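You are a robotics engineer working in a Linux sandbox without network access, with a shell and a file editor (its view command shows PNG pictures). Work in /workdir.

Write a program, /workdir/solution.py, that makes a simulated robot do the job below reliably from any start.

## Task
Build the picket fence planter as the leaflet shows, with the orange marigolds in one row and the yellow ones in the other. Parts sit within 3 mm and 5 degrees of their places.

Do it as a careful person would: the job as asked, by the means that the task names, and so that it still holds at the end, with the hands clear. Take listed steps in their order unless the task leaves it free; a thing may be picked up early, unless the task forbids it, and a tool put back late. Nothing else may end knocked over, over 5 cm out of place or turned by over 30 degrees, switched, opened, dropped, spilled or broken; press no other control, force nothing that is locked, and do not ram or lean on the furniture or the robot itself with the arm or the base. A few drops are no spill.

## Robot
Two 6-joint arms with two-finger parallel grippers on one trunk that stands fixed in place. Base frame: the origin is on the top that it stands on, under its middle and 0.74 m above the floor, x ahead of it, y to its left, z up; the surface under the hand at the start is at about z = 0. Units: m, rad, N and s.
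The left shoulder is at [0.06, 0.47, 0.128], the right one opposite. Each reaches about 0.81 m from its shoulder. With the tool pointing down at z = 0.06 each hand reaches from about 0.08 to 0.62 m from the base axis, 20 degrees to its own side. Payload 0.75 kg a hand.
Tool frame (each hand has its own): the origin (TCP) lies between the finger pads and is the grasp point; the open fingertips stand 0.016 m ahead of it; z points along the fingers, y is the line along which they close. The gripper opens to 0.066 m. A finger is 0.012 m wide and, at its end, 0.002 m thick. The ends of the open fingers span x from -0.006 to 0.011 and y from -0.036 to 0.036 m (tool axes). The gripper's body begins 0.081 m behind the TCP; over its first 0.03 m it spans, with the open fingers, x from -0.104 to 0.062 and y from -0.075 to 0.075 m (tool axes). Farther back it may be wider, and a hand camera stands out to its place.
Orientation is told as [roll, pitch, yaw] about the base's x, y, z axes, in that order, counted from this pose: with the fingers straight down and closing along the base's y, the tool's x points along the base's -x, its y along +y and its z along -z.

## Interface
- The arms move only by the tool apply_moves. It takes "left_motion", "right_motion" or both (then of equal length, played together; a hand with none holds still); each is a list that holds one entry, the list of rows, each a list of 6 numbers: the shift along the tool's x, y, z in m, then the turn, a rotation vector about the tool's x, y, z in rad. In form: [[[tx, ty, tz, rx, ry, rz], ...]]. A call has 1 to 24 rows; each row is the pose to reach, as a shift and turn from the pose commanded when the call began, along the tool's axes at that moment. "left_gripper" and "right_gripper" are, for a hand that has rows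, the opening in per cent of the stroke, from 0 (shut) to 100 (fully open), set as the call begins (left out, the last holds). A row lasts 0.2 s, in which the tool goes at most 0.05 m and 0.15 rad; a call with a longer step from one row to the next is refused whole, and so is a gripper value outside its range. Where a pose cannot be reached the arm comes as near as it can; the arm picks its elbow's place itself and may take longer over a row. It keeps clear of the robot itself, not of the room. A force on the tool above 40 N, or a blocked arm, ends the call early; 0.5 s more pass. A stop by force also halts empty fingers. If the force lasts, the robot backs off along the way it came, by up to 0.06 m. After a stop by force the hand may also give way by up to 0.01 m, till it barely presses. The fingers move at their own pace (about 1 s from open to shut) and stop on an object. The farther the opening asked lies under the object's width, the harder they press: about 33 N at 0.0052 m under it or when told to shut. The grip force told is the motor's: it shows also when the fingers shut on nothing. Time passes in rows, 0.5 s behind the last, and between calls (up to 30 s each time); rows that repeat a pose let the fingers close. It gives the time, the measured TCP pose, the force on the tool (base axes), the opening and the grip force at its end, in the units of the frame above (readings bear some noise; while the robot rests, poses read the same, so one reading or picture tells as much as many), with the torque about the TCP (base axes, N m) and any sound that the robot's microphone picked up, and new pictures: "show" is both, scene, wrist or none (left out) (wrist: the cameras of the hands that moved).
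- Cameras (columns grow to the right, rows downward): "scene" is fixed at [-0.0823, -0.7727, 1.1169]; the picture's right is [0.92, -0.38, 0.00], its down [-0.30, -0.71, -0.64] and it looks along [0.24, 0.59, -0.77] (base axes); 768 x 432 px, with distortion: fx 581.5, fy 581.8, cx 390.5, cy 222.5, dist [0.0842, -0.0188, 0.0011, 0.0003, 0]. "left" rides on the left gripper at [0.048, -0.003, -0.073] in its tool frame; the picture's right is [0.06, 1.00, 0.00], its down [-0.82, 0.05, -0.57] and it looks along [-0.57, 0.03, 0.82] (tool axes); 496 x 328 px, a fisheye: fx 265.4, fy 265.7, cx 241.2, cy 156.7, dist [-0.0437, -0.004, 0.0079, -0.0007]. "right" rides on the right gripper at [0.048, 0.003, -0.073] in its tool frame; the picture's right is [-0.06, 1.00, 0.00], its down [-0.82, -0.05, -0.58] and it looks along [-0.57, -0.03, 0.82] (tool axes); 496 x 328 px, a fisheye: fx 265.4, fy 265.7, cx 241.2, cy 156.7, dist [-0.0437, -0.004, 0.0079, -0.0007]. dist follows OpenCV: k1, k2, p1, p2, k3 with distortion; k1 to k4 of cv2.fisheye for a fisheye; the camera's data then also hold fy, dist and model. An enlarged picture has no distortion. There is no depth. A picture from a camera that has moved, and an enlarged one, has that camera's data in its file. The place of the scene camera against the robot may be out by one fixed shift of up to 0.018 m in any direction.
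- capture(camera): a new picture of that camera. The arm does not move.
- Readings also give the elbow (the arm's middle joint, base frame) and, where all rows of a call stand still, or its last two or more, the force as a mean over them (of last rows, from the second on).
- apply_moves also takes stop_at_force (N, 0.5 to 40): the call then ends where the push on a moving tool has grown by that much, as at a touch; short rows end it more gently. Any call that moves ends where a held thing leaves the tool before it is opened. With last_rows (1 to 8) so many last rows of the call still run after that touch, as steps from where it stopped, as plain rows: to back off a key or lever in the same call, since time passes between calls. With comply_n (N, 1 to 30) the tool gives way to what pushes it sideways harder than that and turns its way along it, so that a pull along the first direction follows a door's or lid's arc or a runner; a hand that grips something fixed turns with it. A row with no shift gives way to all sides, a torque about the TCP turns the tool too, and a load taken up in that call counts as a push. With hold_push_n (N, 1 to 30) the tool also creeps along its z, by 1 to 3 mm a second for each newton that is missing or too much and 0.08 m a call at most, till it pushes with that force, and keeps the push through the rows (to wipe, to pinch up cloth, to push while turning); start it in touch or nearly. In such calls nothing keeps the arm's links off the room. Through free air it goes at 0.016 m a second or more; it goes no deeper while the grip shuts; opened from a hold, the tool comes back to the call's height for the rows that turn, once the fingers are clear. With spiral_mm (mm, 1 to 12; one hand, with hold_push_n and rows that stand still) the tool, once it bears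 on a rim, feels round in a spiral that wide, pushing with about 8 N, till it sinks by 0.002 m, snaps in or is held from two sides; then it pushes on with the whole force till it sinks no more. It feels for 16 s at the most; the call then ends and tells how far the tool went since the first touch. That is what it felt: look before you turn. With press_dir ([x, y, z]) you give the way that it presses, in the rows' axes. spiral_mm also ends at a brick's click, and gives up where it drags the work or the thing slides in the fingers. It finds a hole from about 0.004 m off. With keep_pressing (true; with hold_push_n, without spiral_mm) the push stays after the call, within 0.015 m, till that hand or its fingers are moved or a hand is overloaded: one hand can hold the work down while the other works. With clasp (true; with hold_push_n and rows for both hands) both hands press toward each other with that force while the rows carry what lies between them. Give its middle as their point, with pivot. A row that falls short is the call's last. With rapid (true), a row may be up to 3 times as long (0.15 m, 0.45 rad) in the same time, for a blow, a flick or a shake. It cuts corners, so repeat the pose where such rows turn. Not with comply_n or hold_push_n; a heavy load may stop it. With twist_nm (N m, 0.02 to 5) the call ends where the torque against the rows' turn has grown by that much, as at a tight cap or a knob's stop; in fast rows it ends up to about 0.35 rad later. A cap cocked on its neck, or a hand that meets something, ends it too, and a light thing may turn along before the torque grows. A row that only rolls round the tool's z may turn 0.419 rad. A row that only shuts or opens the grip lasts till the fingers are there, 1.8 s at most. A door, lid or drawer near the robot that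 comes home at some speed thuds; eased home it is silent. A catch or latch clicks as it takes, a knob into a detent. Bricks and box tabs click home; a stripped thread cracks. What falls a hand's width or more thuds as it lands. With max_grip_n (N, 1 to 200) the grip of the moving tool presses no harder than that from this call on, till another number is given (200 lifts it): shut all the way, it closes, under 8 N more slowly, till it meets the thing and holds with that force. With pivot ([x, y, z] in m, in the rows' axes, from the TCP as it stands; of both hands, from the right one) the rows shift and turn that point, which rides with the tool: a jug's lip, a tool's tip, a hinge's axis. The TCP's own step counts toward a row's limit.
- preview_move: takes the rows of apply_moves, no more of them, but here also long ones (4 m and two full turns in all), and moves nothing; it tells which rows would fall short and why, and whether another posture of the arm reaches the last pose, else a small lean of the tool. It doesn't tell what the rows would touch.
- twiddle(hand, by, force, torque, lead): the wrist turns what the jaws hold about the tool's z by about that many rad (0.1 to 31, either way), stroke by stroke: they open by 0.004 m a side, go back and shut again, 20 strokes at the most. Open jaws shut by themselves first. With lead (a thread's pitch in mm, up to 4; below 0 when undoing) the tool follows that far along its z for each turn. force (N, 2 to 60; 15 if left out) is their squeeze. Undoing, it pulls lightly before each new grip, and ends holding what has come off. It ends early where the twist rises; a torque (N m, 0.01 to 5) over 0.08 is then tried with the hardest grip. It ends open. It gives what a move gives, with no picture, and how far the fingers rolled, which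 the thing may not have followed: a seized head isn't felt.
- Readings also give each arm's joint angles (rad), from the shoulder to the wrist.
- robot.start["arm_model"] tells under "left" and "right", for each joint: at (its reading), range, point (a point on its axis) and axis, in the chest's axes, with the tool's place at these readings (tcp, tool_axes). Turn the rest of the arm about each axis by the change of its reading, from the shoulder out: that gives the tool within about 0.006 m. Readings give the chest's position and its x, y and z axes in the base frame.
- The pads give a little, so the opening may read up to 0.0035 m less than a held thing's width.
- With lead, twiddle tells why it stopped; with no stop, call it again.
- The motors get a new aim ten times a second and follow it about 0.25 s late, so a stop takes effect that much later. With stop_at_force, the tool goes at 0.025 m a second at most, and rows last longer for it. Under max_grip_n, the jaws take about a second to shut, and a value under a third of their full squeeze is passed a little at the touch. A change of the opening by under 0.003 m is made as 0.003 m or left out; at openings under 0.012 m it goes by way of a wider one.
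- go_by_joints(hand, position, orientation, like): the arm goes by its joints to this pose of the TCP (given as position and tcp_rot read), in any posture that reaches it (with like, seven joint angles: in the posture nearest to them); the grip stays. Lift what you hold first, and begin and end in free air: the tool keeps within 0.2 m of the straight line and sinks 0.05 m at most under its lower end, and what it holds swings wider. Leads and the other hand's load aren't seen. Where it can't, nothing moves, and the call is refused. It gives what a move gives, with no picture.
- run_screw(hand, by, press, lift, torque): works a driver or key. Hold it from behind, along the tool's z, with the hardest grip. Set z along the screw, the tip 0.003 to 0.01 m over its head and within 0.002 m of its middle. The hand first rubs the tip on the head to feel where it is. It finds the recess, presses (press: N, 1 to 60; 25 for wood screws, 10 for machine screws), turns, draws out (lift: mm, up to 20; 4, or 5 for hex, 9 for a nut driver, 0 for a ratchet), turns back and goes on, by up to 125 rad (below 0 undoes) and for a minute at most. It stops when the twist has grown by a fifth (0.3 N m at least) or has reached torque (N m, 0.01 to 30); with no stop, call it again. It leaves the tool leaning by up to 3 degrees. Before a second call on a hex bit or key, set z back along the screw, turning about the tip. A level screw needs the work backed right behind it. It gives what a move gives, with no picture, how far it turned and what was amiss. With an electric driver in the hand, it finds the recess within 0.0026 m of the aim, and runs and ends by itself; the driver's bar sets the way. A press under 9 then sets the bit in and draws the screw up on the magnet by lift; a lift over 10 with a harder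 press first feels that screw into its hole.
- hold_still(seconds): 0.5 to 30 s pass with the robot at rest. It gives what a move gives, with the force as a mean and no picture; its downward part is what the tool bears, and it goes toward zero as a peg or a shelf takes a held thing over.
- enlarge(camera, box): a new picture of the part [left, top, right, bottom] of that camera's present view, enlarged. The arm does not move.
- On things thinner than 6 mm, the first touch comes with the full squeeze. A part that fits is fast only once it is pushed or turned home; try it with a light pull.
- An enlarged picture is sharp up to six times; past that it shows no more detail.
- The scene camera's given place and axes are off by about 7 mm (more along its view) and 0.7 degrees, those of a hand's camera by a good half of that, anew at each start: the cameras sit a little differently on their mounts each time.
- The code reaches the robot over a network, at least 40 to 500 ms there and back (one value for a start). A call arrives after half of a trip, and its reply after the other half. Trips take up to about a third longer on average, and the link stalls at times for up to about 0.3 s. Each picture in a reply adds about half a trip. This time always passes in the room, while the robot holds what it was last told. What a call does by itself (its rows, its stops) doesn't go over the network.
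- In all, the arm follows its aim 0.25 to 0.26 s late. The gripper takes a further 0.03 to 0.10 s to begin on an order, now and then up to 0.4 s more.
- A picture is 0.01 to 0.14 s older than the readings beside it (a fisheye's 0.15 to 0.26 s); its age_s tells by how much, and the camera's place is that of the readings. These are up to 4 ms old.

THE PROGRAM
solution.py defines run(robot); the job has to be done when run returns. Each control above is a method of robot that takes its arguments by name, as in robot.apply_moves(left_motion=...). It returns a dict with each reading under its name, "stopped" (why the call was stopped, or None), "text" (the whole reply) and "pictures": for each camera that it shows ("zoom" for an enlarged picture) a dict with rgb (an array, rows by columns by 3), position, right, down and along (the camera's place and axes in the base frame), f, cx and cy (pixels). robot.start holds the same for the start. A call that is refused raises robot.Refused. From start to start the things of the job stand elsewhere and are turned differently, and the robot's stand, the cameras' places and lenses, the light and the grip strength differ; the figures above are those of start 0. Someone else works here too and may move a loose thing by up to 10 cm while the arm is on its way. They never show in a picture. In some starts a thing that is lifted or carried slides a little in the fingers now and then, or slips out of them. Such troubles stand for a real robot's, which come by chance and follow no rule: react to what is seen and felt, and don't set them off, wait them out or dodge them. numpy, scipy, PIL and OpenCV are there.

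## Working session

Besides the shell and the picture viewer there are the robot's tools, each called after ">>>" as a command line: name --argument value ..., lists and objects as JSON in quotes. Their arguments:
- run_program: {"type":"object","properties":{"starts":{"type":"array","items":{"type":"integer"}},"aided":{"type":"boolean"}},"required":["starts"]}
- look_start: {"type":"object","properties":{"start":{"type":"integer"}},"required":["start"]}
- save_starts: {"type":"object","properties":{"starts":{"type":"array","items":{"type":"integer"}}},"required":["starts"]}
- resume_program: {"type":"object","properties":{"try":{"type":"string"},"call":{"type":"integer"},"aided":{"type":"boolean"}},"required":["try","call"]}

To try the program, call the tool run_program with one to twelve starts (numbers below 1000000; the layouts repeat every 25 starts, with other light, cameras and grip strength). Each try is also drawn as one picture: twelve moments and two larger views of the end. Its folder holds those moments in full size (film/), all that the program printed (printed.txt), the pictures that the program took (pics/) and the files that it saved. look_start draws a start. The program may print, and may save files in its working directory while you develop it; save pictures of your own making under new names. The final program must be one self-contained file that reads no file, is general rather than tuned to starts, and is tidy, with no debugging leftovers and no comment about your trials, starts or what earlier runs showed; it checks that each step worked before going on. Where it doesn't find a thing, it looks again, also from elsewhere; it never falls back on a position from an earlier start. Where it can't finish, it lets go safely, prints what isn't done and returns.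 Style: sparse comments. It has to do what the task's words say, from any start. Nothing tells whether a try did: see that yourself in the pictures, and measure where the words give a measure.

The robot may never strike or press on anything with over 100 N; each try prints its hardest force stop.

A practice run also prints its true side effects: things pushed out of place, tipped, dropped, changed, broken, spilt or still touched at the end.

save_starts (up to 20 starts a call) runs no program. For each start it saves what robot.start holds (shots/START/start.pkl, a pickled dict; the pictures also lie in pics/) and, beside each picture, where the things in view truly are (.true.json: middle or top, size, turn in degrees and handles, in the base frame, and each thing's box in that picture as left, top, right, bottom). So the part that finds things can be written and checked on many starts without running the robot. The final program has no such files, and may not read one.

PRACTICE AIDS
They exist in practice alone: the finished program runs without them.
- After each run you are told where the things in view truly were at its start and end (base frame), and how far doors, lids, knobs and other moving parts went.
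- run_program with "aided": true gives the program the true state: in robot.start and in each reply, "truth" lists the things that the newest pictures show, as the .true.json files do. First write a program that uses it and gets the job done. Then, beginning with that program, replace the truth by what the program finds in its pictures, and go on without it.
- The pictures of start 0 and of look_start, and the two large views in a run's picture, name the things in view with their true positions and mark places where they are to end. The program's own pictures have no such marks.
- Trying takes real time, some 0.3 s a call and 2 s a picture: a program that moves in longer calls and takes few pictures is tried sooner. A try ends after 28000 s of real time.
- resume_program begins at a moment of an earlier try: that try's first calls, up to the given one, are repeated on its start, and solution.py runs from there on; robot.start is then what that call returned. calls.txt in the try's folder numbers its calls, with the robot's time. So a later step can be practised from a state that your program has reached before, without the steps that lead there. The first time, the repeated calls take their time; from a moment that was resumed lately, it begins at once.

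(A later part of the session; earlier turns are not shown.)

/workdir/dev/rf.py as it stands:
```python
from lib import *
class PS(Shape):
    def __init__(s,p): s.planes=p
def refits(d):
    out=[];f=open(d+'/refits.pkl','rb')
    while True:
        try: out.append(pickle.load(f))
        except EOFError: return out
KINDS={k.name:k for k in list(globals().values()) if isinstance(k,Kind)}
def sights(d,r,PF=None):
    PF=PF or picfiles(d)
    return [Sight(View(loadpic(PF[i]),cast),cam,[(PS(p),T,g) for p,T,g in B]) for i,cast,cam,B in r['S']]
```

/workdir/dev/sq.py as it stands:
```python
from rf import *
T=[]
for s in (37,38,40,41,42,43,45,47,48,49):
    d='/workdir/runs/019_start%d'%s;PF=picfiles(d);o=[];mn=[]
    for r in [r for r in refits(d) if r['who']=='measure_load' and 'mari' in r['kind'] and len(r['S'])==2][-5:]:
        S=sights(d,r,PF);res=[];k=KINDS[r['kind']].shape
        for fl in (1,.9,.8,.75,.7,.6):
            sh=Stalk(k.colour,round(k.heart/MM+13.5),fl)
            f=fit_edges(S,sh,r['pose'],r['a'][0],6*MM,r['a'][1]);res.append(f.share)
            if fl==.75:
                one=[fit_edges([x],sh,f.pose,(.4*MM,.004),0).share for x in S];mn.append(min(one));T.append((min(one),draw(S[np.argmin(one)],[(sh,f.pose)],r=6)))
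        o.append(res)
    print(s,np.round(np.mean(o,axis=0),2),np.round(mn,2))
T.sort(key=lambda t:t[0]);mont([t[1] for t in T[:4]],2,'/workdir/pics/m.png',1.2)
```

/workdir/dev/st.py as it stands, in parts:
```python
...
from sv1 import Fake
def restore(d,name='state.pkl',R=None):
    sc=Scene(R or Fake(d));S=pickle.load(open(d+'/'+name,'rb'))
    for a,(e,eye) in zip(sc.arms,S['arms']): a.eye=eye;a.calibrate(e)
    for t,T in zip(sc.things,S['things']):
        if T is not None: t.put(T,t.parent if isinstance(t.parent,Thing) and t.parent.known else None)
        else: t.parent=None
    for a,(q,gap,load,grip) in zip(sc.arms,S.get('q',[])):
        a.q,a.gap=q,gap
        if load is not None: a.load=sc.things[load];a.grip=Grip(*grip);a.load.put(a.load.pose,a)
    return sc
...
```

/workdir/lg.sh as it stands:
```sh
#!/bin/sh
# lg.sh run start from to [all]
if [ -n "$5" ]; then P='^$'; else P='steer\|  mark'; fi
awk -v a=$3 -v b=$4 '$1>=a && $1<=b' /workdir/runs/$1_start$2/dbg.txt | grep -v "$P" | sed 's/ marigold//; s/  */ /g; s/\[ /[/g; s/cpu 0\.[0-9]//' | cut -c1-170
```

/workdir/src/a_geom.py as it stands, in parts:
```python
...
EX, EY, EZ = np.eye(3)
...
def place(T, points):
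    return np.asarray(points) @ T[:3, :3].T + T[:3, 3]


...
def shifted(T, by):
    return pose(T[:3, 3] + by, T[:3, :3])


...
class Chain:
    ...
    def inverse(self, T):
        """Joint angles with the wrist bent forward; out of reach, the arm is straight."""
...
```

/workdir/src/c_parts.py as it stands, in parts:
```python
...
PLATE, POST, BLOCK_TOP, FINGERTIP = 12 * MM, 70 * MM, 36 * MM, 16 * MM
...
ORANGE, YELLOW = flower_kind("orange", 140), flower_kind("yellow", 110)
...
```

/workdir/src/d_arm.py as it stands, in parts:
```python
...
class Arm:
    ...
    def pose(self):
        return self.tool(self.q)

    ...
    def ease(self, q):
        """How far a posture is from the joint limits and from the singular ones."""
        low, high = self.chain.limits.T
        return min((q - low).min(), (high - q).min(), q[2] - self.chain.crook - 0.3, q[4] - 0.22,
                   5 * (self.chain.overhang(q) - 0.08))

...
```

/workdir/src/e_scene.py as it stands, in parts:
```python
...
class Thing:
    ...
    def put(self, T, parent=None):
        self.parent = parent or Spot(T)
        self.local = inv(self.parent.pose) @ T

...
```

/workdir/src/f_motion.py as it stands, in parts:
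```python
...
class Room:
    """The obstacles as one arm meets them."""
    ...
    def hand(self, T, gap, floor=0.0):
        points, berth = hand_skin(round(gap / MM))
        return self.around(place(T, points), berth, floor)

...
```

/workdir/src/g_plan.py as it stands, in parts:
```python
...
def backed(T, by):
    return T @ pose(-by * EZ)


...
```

```bash
cd /workdir && ./lg.sh 021 54 212 236 all | cut -c1-110; cd dev; sed -i 's/for s in (37,38,40,41,42,43,45,47,48,49)/for s in (46,50,53,55,56,60,73,74)/; s/019_start/021_start/; s/(1,.9,.8,.75,.7,.6)/(1,.9,.85,.8,.75,.7)/; s/fl==.75/fl==.8/; s/\[-5:\]/[-3:]/; s/T\[:4\]\],2,.*/T[:4]]+[cv2.imread("\/workdir\/runs\/021_start54\/fit005.jpg")[:,k*496:k*496+496] for k in (0,1)],3,"\/workdir\/pics\/m.png",.9)/' sq.py; python sq.py; cat > t64.py <<'E'
from st import *
sc=restore('/workdir/runs/021_start64','end.pkl')
sc=restore('/workdir/runs/019_start39','end.pkl') if 0 else sc
sc0=restore('/workdir/runs/021_start64','state.pkl')
for f,g in zip(sc.flowers,sc0.flowers):
    if not f.known: f.put(g.pose);F=f
print(F.pose[:3,3],F.pose[:3,2])
for a in sc.arms:
    room=Room(sc,a,[F],True);best={}
    for g in ORANGE.grips:
        for turn in ORANGE.turns:
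            T=F.pose@turn@g.pose
            if T[2,2]<-.3 and abs(T[2,1])<.75:
                st=[(backed(T,by),g.opening) for by in (0,.02,.05)]+[(T,g.width),(shifted(T,.05*EZ),g.width)]
                e=min(a.ease(a.chain.inverse(a.undo[0]@X@a.undo[1])-a.offsets) for X,_ in st)
                sp=[room.hand(X,gap,-.002) for X,gap in st];k=round(place(g.pose,(FINGERTIP-.006)*EZ)[2]*1000)
                if e>.06 and min(sp)>best.get(k,(-9,))[0]: best[k]=(min(sp),round(e,2),T[:3,2].round(2),(np.array(sp)*1000).round(1))
    for k,v in best.items(): print(a.name,k,v[1:])
E
python t64.py
```

```text
 212 c116 steer glide z 22.0 [1.3 -0.2 0.1] [1. -0. -0. 1. -14. 2.] [9. 7.] [18. 10. 10. 7.]
 212 c117 mark base sh 0.65 n 573 [-0.3 -1. -0.7 -17. 12.6 6.2] 
 212 c117 measure_load stem block OK sh 0.64 n 598 last 0.84/140 tries 2 [0.2 -0.1 0.1 -1.3 0.3 -0.2] fit004.j
 213 c118 steer settle z 18.0 [0.3 -1.1 -0.2] [2. 1. -1. 3. -15. 2.] [8. 6.] [18. 10. 10. 7.]
 214 c119 steer settle z 18.0 [-0.1 0.4 0.3] [2. -0. -0. 3. -15. 1.] [7. -6.] [18. 10. 10. 7.]
 215 c120 steer settle z 16.0 [-0.4 0.8 -0.7] [1. 2. -1. 3. -12. -1.] [7. 2.] [18. 10. 10. 6.]
 216 c121 steer settle z 16.0 [-0.8 1.4 -1.3] [-0. -1. -1. 1. -9. -1.] [9. -10.] [18. 10. 10. 6.]
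 216 c122 steer settle z 16.0 [-0.1 0.2 -0.9] [-1. -0. 3. 2. -8. -1.] [-18. -7.] [18. 10. 10. 6.]
 217 c123 steer insert z 13.0 [-1.6 -0.9 -0.8] [-3. -20. -11. 3. -7. -2.] [52. 25.] [18. 10. 10. 6.]
 218 c124 steer insert z 11.0 [2.3 2.9 6. ] [-3. -12. -5. 3. -11. -0.] [-1. -9.] [18. 10. 10. 6.]
 219 c125 steer insert z 11.0 [2.7 3.4 5.8] [-3. -22. -9. 1. -13. 0.] [36. 26.] [18. 10. 10. 6.]
 220 c126 steer insert z 7.0 [2.9 3.4 9.8] [-3. -31. -8. -1. -20. -1.] [41. 20.] [18. 10. 10. 6.]
 221 c127 steer insert z 1.0 [5.3 4.9 15.7] [-3. -45. -13. -2. -23. -1.] [67. 28.] [18. 10. 10. 6.]
 222 c128 steer insert z -7.0 [9. 6.5 23.5] [-2. -43. -15. -1. -23. 0.] [49. 23.] [18. 10. 10. 6.]
 224 c130 jaws -> right gap 64.2 
 225 c131 steer glide z 49.9 [7.8 6.7 20.4] [-2. -24. -7. 0. -16. -0.] [-24. -7.] [18. 10. 10. 6.]
 226 c132 steer glide z 59.8 [2.8 2.2 9.9] [-2. -12. -0. 2. -14. -2.] [3. -2.] [18. 10. 10. 6.]
 227 c133 steer glide z 69.8 [1.2 0.3 0.9] [-2. -8. -2. 3. -9. -3.] [6. -8.] [18. 10. 10. 6.]
 228 c134 steer glide z 79.7 [1.3 1.4 1. ] [-2. -8. 3. 3. -12. -3.] [-24. -8.] [18. 10. 10. 6.]
 230 c135 steer glide z 89.7 [-0.9 -0.3 -2.2] [-2. -10. 5. 2. -12. -3.] [-19. -6.] [18. 10. 10. 6.]
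 233 c137 mark base sh 0.66 n 661 [-3.5 1. -0.5 -4.6 3.2 16.6] 
46 [0.58 0.67 0.72 0.76 0.77 0.75] [0.53 0.88 0.74]
50 [0.51 0.57 0.61 0.65 0.66 0.65] [0.5  0.61 0.69]
53 [0.59 0.63 0.65 0.66 0.66 0.65] [0.71 0.56 0.63]
55 [0.53 0.56 0.58 0.58 0.58 0.57] [0.3  0.4  0.73]
56 [0.57 0.66 0.72 0.75 0.76 0.74] [0.76 0.68 0.79]
60 [0.49 0.56 0.61 0.66 0.68 0.68] [0.64 0.63 0.58]
73 [0.56 0.58 0.6  0.59 0.58 0.56] [0.65 0.5  0.57]
74 [0.45 0.52 0.56 0.6  0.62 0.62] [0.45 0.73 0.48]
[ 0.4451 -0.195  -0.0009] [-0.9663  0.2165  0.1394]
left 94 (np.float64(0.24), array([ 0.09, -0.7 , -0.71]), array([-20.1, -15.7,  -7.1, -20.1,  -0.8]))
left 88 (np.float64(0.2), array([ 0.37, -0.5 , -0.78]), array([-4.1, -6.9, -7.2, -4.1, -2.3]))
left 81 (np.float64(0.14), array([ 0.37, -0.5 , -0.78]), array([-7.2, -7.7, -7.8, -7.2, -3.3]))
left 71 (np.float64(0.07), array([ 0.37, -0.5 , -0.78]), array([ -0. ,  -0.7,  -7.2, -10.8,  -3.3]))
left 57 (np.float64(0.12), array([ 0.09, -0.7 , -0.71]), array([ -2. , -21.8,  -4.6, -22.2,  -2.1]))
left 29 (np.float64(0.07), array([ 0.35, -0.67, -0.65]), array([ -6.5, -21.1, -16.9,  -1.9,  -1.9]))
left 15 (np.float64(0.08), array([ 0.35, -0.67, -0.65]), array([ -8.5, -22.9, -22.6,  -5.3,  -5.3]))
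left 126 (np.float64(0.3), array([ 0.66, -0.44, -0.61]), array([-1.4,  4.4, 17.6, -2.1, 16. ]))
right 94 (np.float64(0.51), array([-0.3 , -0.2 , -0.93]), array([-3.1, -0.9, -6.5, -0.5,  0.9]))
right 88 (np.float64(0.5), array([-0.3 , -0.2 , -0.93]), array([-6.2,  0.2, -6.6, -1.5,  4.2]))
right 81 (np.float64(0.49), array([-0.3 , -0.2 , -0.93]), array([-7.1,  0.2, -4.3, -3. ,  4.8]))
right 71 (np.float64(0.66), array([-0.07, -0.25, -0.97]), array([-0.7,  0.5, -0.8, -1.7, -2.9]))
right 57 (np.float64(0.22), array([-0.51, -0.14, -0.85]), array([-0.6, -0.6,  6. , -2.6,  9.2]))
right 43 (np.float64(0.49), array([-0.46,  0.1 , -0.88]), array([-0.5,  8.5, 22.2, -0.5,  9.4]))
right 29 (np.float64(0.68), array([-0.02,  0.  , -1.  ]), array([-0.9,  4.9, 14.2, -0.9, 14.3]))
right 15 (np.float64(0.66), array([-0.02,  0.  , -1.  ]), array([-2.9, 12.6, 22. , -2.9, 22.7]))
right 126 (np.float64(0.69), array([ 0.66, -0.44, -0.61]), array([-1.4,  4.4, 17.6, -2.1, 16. ]))
```

View /workdir/pics/m.png

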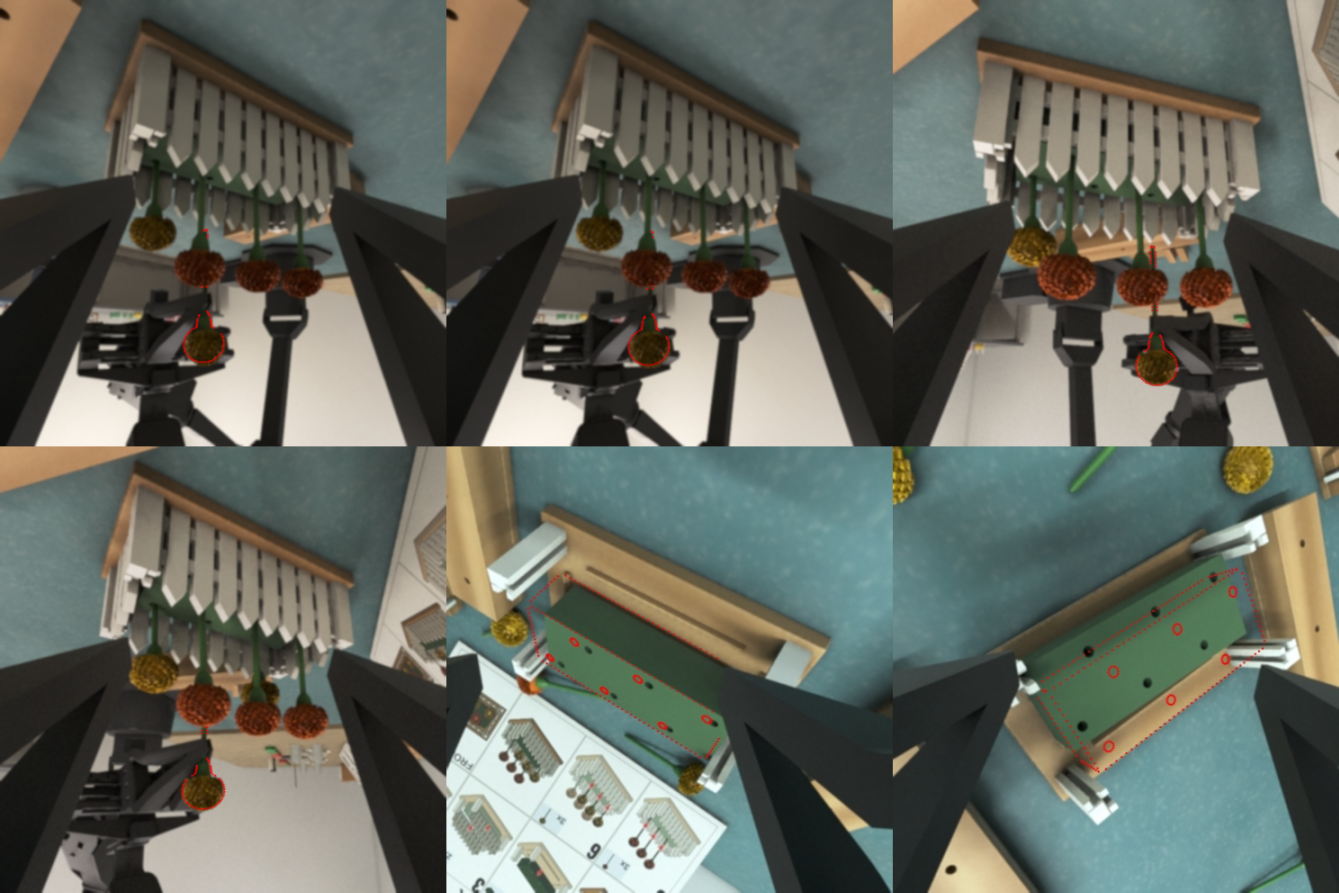

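```bash
cd /workdir && wc -l src/*.py && cat mk.sh
```

```text
  164 src/a_geom.py
  267 src/b_vision.py
  189 src/c_parts.py
  163 src/d_arm.py
  352 src/e_scene.py
  123 src/f_motion.py
  191 src/g_plan.py
  495 src/h_job.py
 1944 total
#!/bin/sh
# mk.sh final | mk.sh <mode>
cd /workdir
if [ "$1" = final ]; then cat src/*.py > solution.py; else (cat src/*.py dev/hooks.py; echo "MODE='$1'"; [ -n "$2" ] && cat $2) > solution.py; fi
python -c "import ast;ast.parse(open('/workdir/solution.py').read())" && wc -l solution.py
```

```bash
cd /workdir && cat src/h_job.py
```

```text
# ---------------------------------------------------------------- the job

MOST_ATTEMPTS = 24
OVERVIEW = [(0.30, 0.47, 0.30, 0, -10), (0.44, 0.40, 0.31, 0, 0), (0.42, 0.34, 0.32, 95, -10), (0.40, 0.20, 0.32, 10, 0),
            (0.35, 0.16, 0.33, 75, 10), (0.24, 0.18, 0.33, 40, 0), (0.18, 0.08, 0.30, 15, 0), (0.08, 0.18, 0.32, 10, -15),
            (0.16, 0.24, 0.33, 100, 0), (0.24, 0.38, 0.31, 60, -10)]


class Observer:
    """Moves the hands to look, and keeps the scene up to date."""

    def __init__(self, robot):
        self.scene, self.calibrated = Scene(robot), False

    def reach(self, arm, q, effort=60):
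        route = None if q is None else Room(self.scene, arm).route(q, effort)
        if route:
            arm.travel(route)
        return bool(route)

    def go(self, arm, q):
        if not self.reach(arm, q, 1000):
            raise Trouble(f"the {arm.name} arm finds no way")

    def park(self, arm):
        """Takes an arm to its own side, after the other one if that is in the way."""
        other = self.scene.other(arm)
        q, other_q = (a.solve(pose((0.3, a.side * 0.47, 0.28), DOWN)) for a in (arm, other))
        if np.abs(q - arm.q).max() > 0.1 and not self.reach(arm, q):
            self.reach(other, other_q, 300)
            self.go(arm, q)

    def open(self, arm):
        if arm.gap < STROKE - 3 * MM:
            arm.jaws(STROKE)

    def view(self, arm, groups, skip, earlier, distance=0.24, zoom=True):
        """Goes to a good place for it and looks at the groups of points."""
        self.open(arm)
        if not any(self.reach(arm, q) for q in itertools.islice(vantages(self.scene, arm, groups, skip, earlier, distance), 8)):
            raise Trouble(f"the {arm.name} arm finds no place to look from")
        return self.scene.look(arm, np.vstack(groups) if zoom else None)

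    def views(self, arm, thing, count, distance):
        looks = []
        for _ in range(count):
            looks.append(self.view(arm, [thing.points(6 * MM)], [thing], looks, distance))
        return looks

    def overview(self, arm, stray):
        looks = []
        for station in OVERVIEW:
            for attempt in range(6):
                x, y, z, yaw, pitch = station + rng.normal(size=5) * (0.025, 0.03, 0.015, 20, 6) * (stray or attempt > 0)
                q = arm.solve(pose((x, arm.side * y, z), rot(EZ * -arm.side * yaw * DEG) @ rot(EY * -pitch * DEG) @ DOWN))
                if q is not None and Room(self.scene, arm).posture(q) > 22 * MM and self.reach(arm, q):
                    looks.append(self.scene.look(arm))
                    break
        self.park(arm)
        return looks

    def find_fingers(self, arm):
        tips, fits = Fingertips(arm.gap), []
        for attempt in range(5):
            if attempt:
                self.reach(arm, arm.solve(pose((0.3, arm.side * 0.45, 0.26), rot(EZ * rng.uniform(-1.2, 1.2)) @ DOWN)))
            sight = Sight(arm.picture(place(arm.pose, tips.points * (1, 0.8, 1))), arm.eye, ())
            fits.append(fit_edges([sight], tips, pose(), (4 * MM, 0.004), 12 * MM))
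            best = max(fits, key=lambda fit: fit.share)
            if best.share > 0.7 - 0.07 * attempt:
                arm.eye = inv(best.pose) @ arm.eye
                arm.calibrate(arm.errors)
                return
        raise Trouble(f"the {arm.name} camera does not show the fingers")

    def landmark(self, look, thing, slack=1.0):
        """Finds a thing on the table in one picture; returns the camera's pose in the thing's frame."""
        scene, corners = self.scene, thing.kind.hull.corners
        sight = scene.sight(look, [thing])
        fit = fit_edges([sight], thing.kind.shape, thing.pose, slack * vec(3 * MM, 3 * MM, MM, 0.005, 0.005, 0.025), slack * 8 * MM)
        fit = fit_edges([sight], thing.kind.shape, fit.pose, (2 * MM, 0.01), 0)
        if fit.share < 0.42 or fit.count < 100:
            return None
        if slack == 1 and norm(place(fit.pose, corners) - place(thing.pose, corners), axis=1).max() > 1.2 * MM:
            thing.put(level(fit.pose))
        scene.mark(look, thing, fit)
        scene.adjust()
        return inv(fit.pose) @ sight.camera

    def calibrate(self):
        scene, looks = self.scene, []
        for arm in scene.arms:
            self.park(arm)
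        stray, scene.marks = scene.leaflet.known, []
        scene.block.forget()
        for arm in scene.arms:
            self.find_fingers(arm)
        for arm in scene.arms:
            for look in self.overview(arm, stray):
                scene.spot_block(look)
                looks.append(look)
        self.take_stock(looks)
        if not (scene.block.known and scene.base.known and scene.marks):
            raise Trouble("the base or the stem block is not found")
        for arm, holder in zip(scene.arms, scene.holders):
            for thing, count, slack in ((scene.block, 3, 3), (scene.base, 3, 2), (holder, 2, 2)):
                earlier = []
                for _ in range(count * thing.known):
                    earlier.append(self.view(arm, [thing.points(25 * MM)], [thing], earlier))
                    if not (thing is scene.block and scene.spot_block(earlier[-1])):
                        self.landmark(earlier[-1], thing, slack)
            self.park(arm)
        agreed = [(mark.arm, mark.spot) for mark, trust in zip(scene.marks, scene.adjust()) if trust > 0.2]
        if not all((arm, thing.parent) in agreed for arm in scene.arms for thing in (scene.block, scene.base)):
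            raise Trouble("the two cameras do not agree on where the base and the stem block are")
        self.take_stock(looks)
        self.calibrated = True

    def find(self, thing, survey):
        scene = self.scene
        if thing not in scene.panels:
            survey.find(thing)
        if thing in scene.parts and not thing.known and thing.last is not None:
            Survey(scene, survey.looks, scene.white_things()).find_fallen(thing)

    def take_stock(self, looks):
        scene = self.scene
        survey = Survey(scene, looks)
        loose = [t for t in scene.things if not isinstance(t.parent, (Thing, Arm))]
        for thing in loose:
            thing.forget()
        for thing in loose:
            if thing not in scene.flowers:
                self.find(thing, survey)
            if not thing.known and thing not in scene.parts and thing.last is not None:
                thing.put(thing.last)
        for kind in (ORANGE, YELLOW):
            survey.find_flowers(kind, 0.15)

    def search(self):
        """Looks for what is lost: around where it was, and then all over the table."""
        scene = self.scene
        free = [arm for arm in scene.arms if not arm.load]
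        for thing in scene.things:
            if thing.parent is None and thing.last is not None:
                middle = place(thing.last, thing.kind.hull.middle) * (1, 1, 0)
                area, looks = middle + 0.1 * circle(12) + 0.03 * EZ, []
                arm = min(free, key=lambda a: norm(a.chain.shoulder - middle))
                self.park(scene.other(arm))
                for _ in range(4):
                    looks.append(self.view(arm, [area], [], looks, 0.3, zoom=False))
                if thing in scene.flowers:
                    Survey(scene, looks).find_flowers(thing.kind, 0.4)
                else:
                    self.find(thing, Survey(scene, looks))
        if not all(thing.known for thing in (scene.base, *scene.parts)) and len(free) == 2:
            for arm in free:
                self.park(arm)
                self.open(arm)
            self.take_stock([look for arm in free for look in self.overview(arm, True)])

    def refit(self, part, sights, spread, pivot, tries=8):
        """The part's pose near where it is thought to be, or None."""
        guess, fits, back = part.pose, [], inv(part.pose @ pivot)
        shape = part.kind.shape.gripped if part.parent in self.scene.arms else part.kind.shape
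        for attempt in range(tries):
            fits.append(fit_edges(sights, shape, guess, spread, 12 * MM, pivot))
            best = max(fits, key=lambda f: (f.share - 0.012 * norm(untwist(back @ f.pose @ pivot) / spread)) * f.count ** 0.3)
            if attempt and best.share > 0.62:
                break
            guess = part.pose @ pivot @ twist(rng.normal(size=6) * spread * min(1 + attempt, 2.5)) @ inv(pivot)
        latest = fit_edges(sights[-1:], shape, best.pose, (0.4 * MM, 0.004), 0)
        return best.pose if best.count > 50 and min(best.share, latest.share if latest.count > 30 else 1) > 0.38 else None

    def locate(self, part, looks):
        flower, upright = part in self.scene.flowers, part.pose[2, 2] > 0.999
        spread = vec(3 * MM, 3 * MM, MM, 0.02, 0.005, 0.02) if upright and not flower else np.repeat([3 * MM, 0.04], 3)
        T = self.refit(part, [self.scene.sight(look, [part]) for look in looks], spread, pose(part.kind.hull.middle))
        if T is None:
            in_holder = part.parent in self.scene.holders
            (part.parent if in_holder and self.landmark(looks[-1], part.parent) is None else part).forget()
            raise Trouble(f"the {part.kind.name} is not where it was")
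        if flower:
            T = pose(T[:3, 3], swing(part.pose[:3, 2], T[:3, 2]) @ part.pose[:3, :3])
        part.put(T, part.parent if isinstance(part.parent, Thing) else None)

    def watch(self, arm, parts, looks, move=True):
        """Adds a look at the parts and the base to looks, with the camera's pose in the base's frame."""
        scene, earlier = self.scene, [look for look, _ in looks]
        groups = [np.vstack([part.points(6 * MM) for part in parts]), scene.base.points(20 * MM)]
        for attempt in range(3):
            earlier.append(self.view(arm, groups, [*parts, scene.base], earlier, 0.26) if move or attempt
                           else scene.look(arm, np.vstack(groups)))
            anchor = self.landmark(earlier[-1], scene.base)
            if anchor is not None:
                looks.append((earlier[-1], anchor))
                return
        scene.base.forget()
        raise Trouble("the base is not where it was")

    def measure_load(self, holder, looks, slack=1.0):
        """Refits a held part to looks, each given with the camera's pose in the base's frame, or None."""
        scene, part, sights = self.scene, holder.load, []
        for look, anchor in looks:
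            sight = scene.sight(look, [part], None if anchor is None else scene.base.pose @ anchor)
            sights.append(sight._replace(camera=holder.pose @ inv(holder.tool(look.other_q)) @ sight.camera))
        T = self.refit(part, sights, slack * vec(3 * MM, 1.5 * MM, 3 * MM, 0.02, 0.08, 0.02), inv(part.local), int(20 * slack))
        if T is None:
            raise Trouble(f"the {part.kind.name} is not seen in the hand")
        part.put(T, holder)

    def check(self, watcher, placed, move=False):
        """Measures where parts, each given with its seat, have come to rest."""
        scene, looks = self.scene, []
        self.park(scene.other(watcher))
        self.watch(watcher, [part for part, _ in placed], looks, move)
        for _ in range(3):
            self.watch(watcher, [part for part, _ in placed], looks)
            unseen = []
            for part, seat in placed:
                sights = [scene.sight(look, [part], scene.base.pose @ anchor) for look, anchor in looks]
                T = self.refit(part, sights, vec(0.7 * MM, 0.7 * MM, 6 * MM, 0.03, 0.03, 0.01), pose(20 * MM * EZ))
                if T is None:
                    unseen.append(part)
                else:
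                    part.put(T, seat.parent)
            placed = [(part, seat) for part, seat in placed if part in unseen or not sits(part, seat)]
            if not placed:
                return
        for part in unseen:
            part.forget()
        raise Trouble(f"the {placed[0][0].kind.name} does not sit in its place")


class Builder(Observer):
    """Takes the parts and puts them in, step by step."""

    def __init__(self, robot):
        super().__init__(robot)
        base, home, slot = self.scene.base, [(-MM, 0)], (POST - PLATE, POST + 5 * MM)
        self.steps = [(BLOCK, [Seat(base, pose(PLATE * EZ), 3 * MM, POST, home)]),
                      (LONG, [Seat(base, flat(0, y * MM, 0, PLATE), *slot, home) for y in (42, -42)]),
                      (SHORT, [Seat(base, flat(x * MM, 0, PI / 2, PLATE), *slot, home) for x in (87, -87)])]
        self.planting = Planting(self.scene)

    def close_on(self, arm, part, grip, turn):
        T = part.pose @ turn @ grip.pose
        if abs(arm.gap - grip.opening) > 3 * MM:
            arm.jaws(grip.opening)
        arm.settle(backed(T, 0.6 * BACK_OFF), within=1.5 * MM, tries=3)
        arm.glide(T, 10 * MM, backed(T, 0.6 * BACK_OFF))
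        arm.settle(T, tries=4)
        arm.relax()
        arm.jaws(0, grip.force)
        if not arm.holds(grip):
            arm.jaws(grip.opening)
            raise Trouble(f"the fingers missed the {part.kind.name}")
        slide = untwist(inv(arm.pose) @ T) * (1, 0, 1, 0, 1, 0)
        part.put(arm.pose @ twist(slide) @ inv(grip.pose), arm)
        arm.load, arm.grip, arm.setbacks = part, grip, 0

    def let_go(self, arm):
        arm.relax()
        arm.jaws(arm.grip.loose)
        arm.load = None
        arm.withdraw(backed(arm.pose, BACK_OFF))

    def pick_up(self, pick, seats):
        scene, part = self.scene, pick.part
        self.park(scene.other(pick.arm))
        looks = self.views(pick.arm, part, 2, 0.2)
        self.locate(part, looks)
        if any(sits(part, seat) for seat in seats):
            return
        pick = Planner(scene, part.kind, seats, skip=[part]).pick([part])
        if pick is None:
            raise Trouble(f"there is no way to take the {part.kind.name}")
        arm = pick.arm
        part.tried.append((arm, pick.grip))
        self.park(scene.other(arm))
        self.go(arm, arm.solve(backed(part.pose @ pick.turn @ pick.grip.pose, BACK_OFF)))
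        self.locate(part, looks + [scene.look(arm, part.points())])
        lift = POST if part.parent in (scene.base, scene.block) else BACK_OFF
        self.close_on(arm, part, pick.grip, pick.turn)
        arm.withdraw(shifted(arm.pose, lift * EZ))

    def hand_over(self, giver, meeting):
        scene, part, taker = self.scene, giver.load, self.scene.other(giver)
        part.tried.append((taker, meeting.grip))
        self.park(taker)
        self.go(giver, meeting.q)
        giver.relax()
        looks = [(look, None) for look in self.views(taker, part, 2, 0.2)]
        self.measure_load(giver, looks)
        self.go(taker, taker.solve(backed(part.pose @ meeting.turn @ meeting.grip.pose, BACK_OFF)))
        self.measure_load(giver, looks + [(scene.look(taker, part.points()), None)], 0.4)
        self.close_on(taker, part, meeting.grip, meeting.turn)
        taker.haven = None
        self.let_go(giver)
        self.park(giver)

    def set_down(self, arm):
        scene, part = self.scene, arm.load
        self.park(scene.other(arm))
        for seat in itertools.islice(clear_seats(scene, arm), 60):
            placing = Planner(scene, part.kind, [seat]).placing(arm, arm.grip._replace(pose=inv(part.local)))
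            if placing.cost < 1.5:
                T = seat.parent.pose @ placing.local @ inv(part.local)
                if T[2, 2] < -0.6 and self.reach(arm, arm.solve(shifted(T, seat.hover * EZ))):
                    arm.glide(shifted(T, placing.stop * EZ), 8 * MM)
                    part.put(seat.parent.pose @ placing.local)
                    self.let_go(arm)
                    return
        raise Trouble(f"there is no place to lay the {part.kind.name} down")

    def insert(self, arm, placing):
        scene, part, seat, watcher, looks = self.scene, arm.load, placing.seat, self.scene.other(arm), []

        def above(height):
            return shifted(seat.parent.pose @ placing.local, height * EZ) @ inv(part.local)

        self.park(watcher)
        self.go(arm, arm.solve(above(seat.hover)))
        arm.settle(above(seat.hover), tries=2)
        for _ in range(2):
            self.watch(watcher, [part], looks)
        self.measure_load(arm, looks)
        arm.glide(above(seat.entry + 7 * MM), 10 * MM)
        self.watch(watcher, [part], looks, move=False)
        self.measure_load(arm, looks, 0.4)
        feet, height = place(part.local, part.kind.hull.feet), seat.entry + MM
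        arm.settle(above(height + 2 * MM), feet, 0.7 * MM, 12)
        arm.settle(above(height), feet, 0.7 * MM, 3)
        while height > placing.stop:
            height = max(placing.stop, height - np.clip(seat.entry + 2 * MM - height, 3 * MM, 8 * MM))
            arm.steer(above(height), free=False)
            lag = arm.miss(above(height), feet)[:, 2].mean()
            if lag > (7 * MM if height + lag > seat.entry - 5 * MM else 25 * MM):
                arm.glide(above(seat.hover), start=above(height + lag), free=False)
                raise Trouble(f"the {part.kind.name} does not go in")
        for push in (0, 4, 10, 18):
            if arm.miss(above(height), feet)[:, 2].mean() > 2.5 * MM:
                arm.steer(above(height - push * MM), free=False)
        part.put(seat.parent.pose @ placing.local, seat.parent)
        self.let_go(arm)
        scene.base.put(scene.base.pose)
        self.check(watcher, [(part, seat)])

    def deliver(self, arm, seats):
        part = arm.load
        planner, held = Planner(self.scene, part.kind, seats), arm.grip._replace(pose=inv(part.local))
        best = planner.placing(arm, held)
        for more in range(2):
            if best.cost > (more + 1) * (HAND_OVER + 1):
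                best = min(best, planner.hand_over(arm, held, more), key=lambda way: way.cost)
        if best.cost == np.inf:
            self.set_down(arm)
        elif isinstance(best, Meeting):
            self.hand_over(arm, best)
        else:
            self.insert(arm, best)

    def placed(self):
        """The parts that sit in their places, each with its seat."""
        steps = self.steps + [(kind, self.planting.seats) for kind in Planting.KINDS]
        return {part: seat for kind, seats in steps for seat in seats for part in self.scene.parts
                if part.kind is kind and part.known and seat.parent.known and sits(part, seat)}

    def loose(self, *kinds):
        placed = self.placed()
        return [part for kind in kinds for part in self.scene.parts if part.kind is kind and part.known and part not in placed]

    def due(self):
        """The kind of part that the leaflet asks for next and its seats; None when all is built."""
        for kind, seats in self.steps:
            empty = [seat for seat in seats
                     if not any(part.kind is kind and part.known and sits(part, seat) for part in self.scene.parts)]
            if empty:
                return kind, empty
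        return self.planting.next()

    def in_the_way(self):
        """Flowers that lie where the planter will stand, or that it would shut in."""
        scene = self.scene
        coming = [(shape, scene.base.pose) for shape in (FENCE, BLOOMS)]
        for flower in self.loose(ORANGE, YELLOW):
            planner = Planner(scene, flower.kind, coming=coming)
            if (FENCE.distance(place(inv(scene.base.pose), flower.points(3 * MM))).min() < 3 * MM
                    or not any(pick.cost < 2 for arm in scene.arms for pick in planner.picks(flower, arm))
                    and norm(flower.points().mean(axis=0) - scene.base.pose[:3, 3]) < 0.2):
                yield flower

    def move_aside(self, flowers):
        """Lays the first of the flowers that can be taken on a free part of the table."""
        for flower in flowers:
            pick = Planner(self.scene, flower.kind).pick([flower])
            if pick:
                self.pick_up(pick, ())
                self.set_down(flower.parent)
                return True
        return False

    def advance(self):
        """Does the next piece of work; tells whether there was any."""
        scene = self.scene
        if not (scene.base.known and scene.block.known):
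            raise Trouble("the base or the stem block is not found")
        for part, seat in self.placed().items():
            if part.parent not in scene.arms:
                part.put(part.pose, seat.parent)
        if self.due() is None:
            watcher = min(scene.arms, key=lambda arm: norm(arm.chain.shoulder - scene.base.pose[:3, 3]))
            self.check(watcher, [pair for pair in self.placed().items() if scene.block not in pair], move=True)
            return False
        kind, seats = self.due()
        holder = next((arm for arm in scene.arms if arm.load), None)
        if holder and holder.load.kind is kind and holder.setbacks % 5 < 4:
            self.deliver(holder, seats)
        elif holder:
            self.set_down(holder)
        elif not (kind is BLOCK and self.move_aside(self.in_the_way())):
            self.fetch(kind, seats)
        return True

    def fetch(self, kind, seats):
        parts = self.loose(kind)
        if not parts:
            raise Trouble(f"no {kind.name} is found")
        pick = Planner(self.scene, kind, seats, skip=parts).pick(parts)
        if pick:
            self.pick_up(pick, seats)
        elif not self.move_aside(flower for flower in self.loose(ORANGE, YELLOW) for part in parts
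                                 if kind.hull.distance(place(inv(part.pose), flower.points())).min() < 40 * MM):
            parts[0].forget()
            raise Trouble(f"there is no way to take the {kind.name}")

    def recover(self):
        """Brings the hands into free air, finds out what they still hold and looks for what is lost."""
        scene = self.scene
        for arm in scene.arms:
            if arm.load and arm.load.parent is not arm:
                self.let_go(arm)
            elif arm.load:
                arm.setbacks += 1
                arm.jaws(0, arm.grip.force)
                if not arm.holds(arm.grip) and arm.gap < 2 * MM:
                    arm.load.forget()
                    arm.load = None
        for arm in sorted(scene.arms, key=lambda a: a.load is not None):
            haven, arm.haven = arm.haven, None
            if haven is not None and norm(haven[:3, 3] - arm.pose[:3, 3]) > 8 * MM:
                arm.glide(haven, free=False)
            if arm.adrift:
                self.park(arm)
                arm.realign()
        if not self.calibrated:
            self.calibrate()
        if not all(thing.known for thing in (scene.base, *scene.parts)):
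            self.search()

    def build(self):
        """Works on till the planter stands, or till one part has taken too many attempts."""
        attempts, most_placed, troubled = 0, 0, True
        while attempts < MOST_ATTEMPTS:
            try:
                if troubled:
                    self.recover()
                troubled = False
                if not self.advance():
                    return True
            except Trouble as trouble:
                print("Setback:", trouble)
                troubled = True
            attempts += 1
            if len(self.placed()) > most_placed:
                attempts, most_placed = 0, len(self.placed())
        return False

    def leave(self):
        for work, arm in itertools.product((self.set_down, self.park), self.scene.arms):
            try:
                if arm.load or work == self.park:
                    work(arm)
            except Trouble as trouble:
                print("Not done:", trouble)


def run(robot):
    builder = Builder(robot)
    if not builder.build():
        missing = [part.kind.name for part in builder.scene.parts if part not in builder.placed()]
        print("Not done:", "still to be put in: " + ", ".join(missing) if missing else "the last look over the planter")
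    builder.leave()
```

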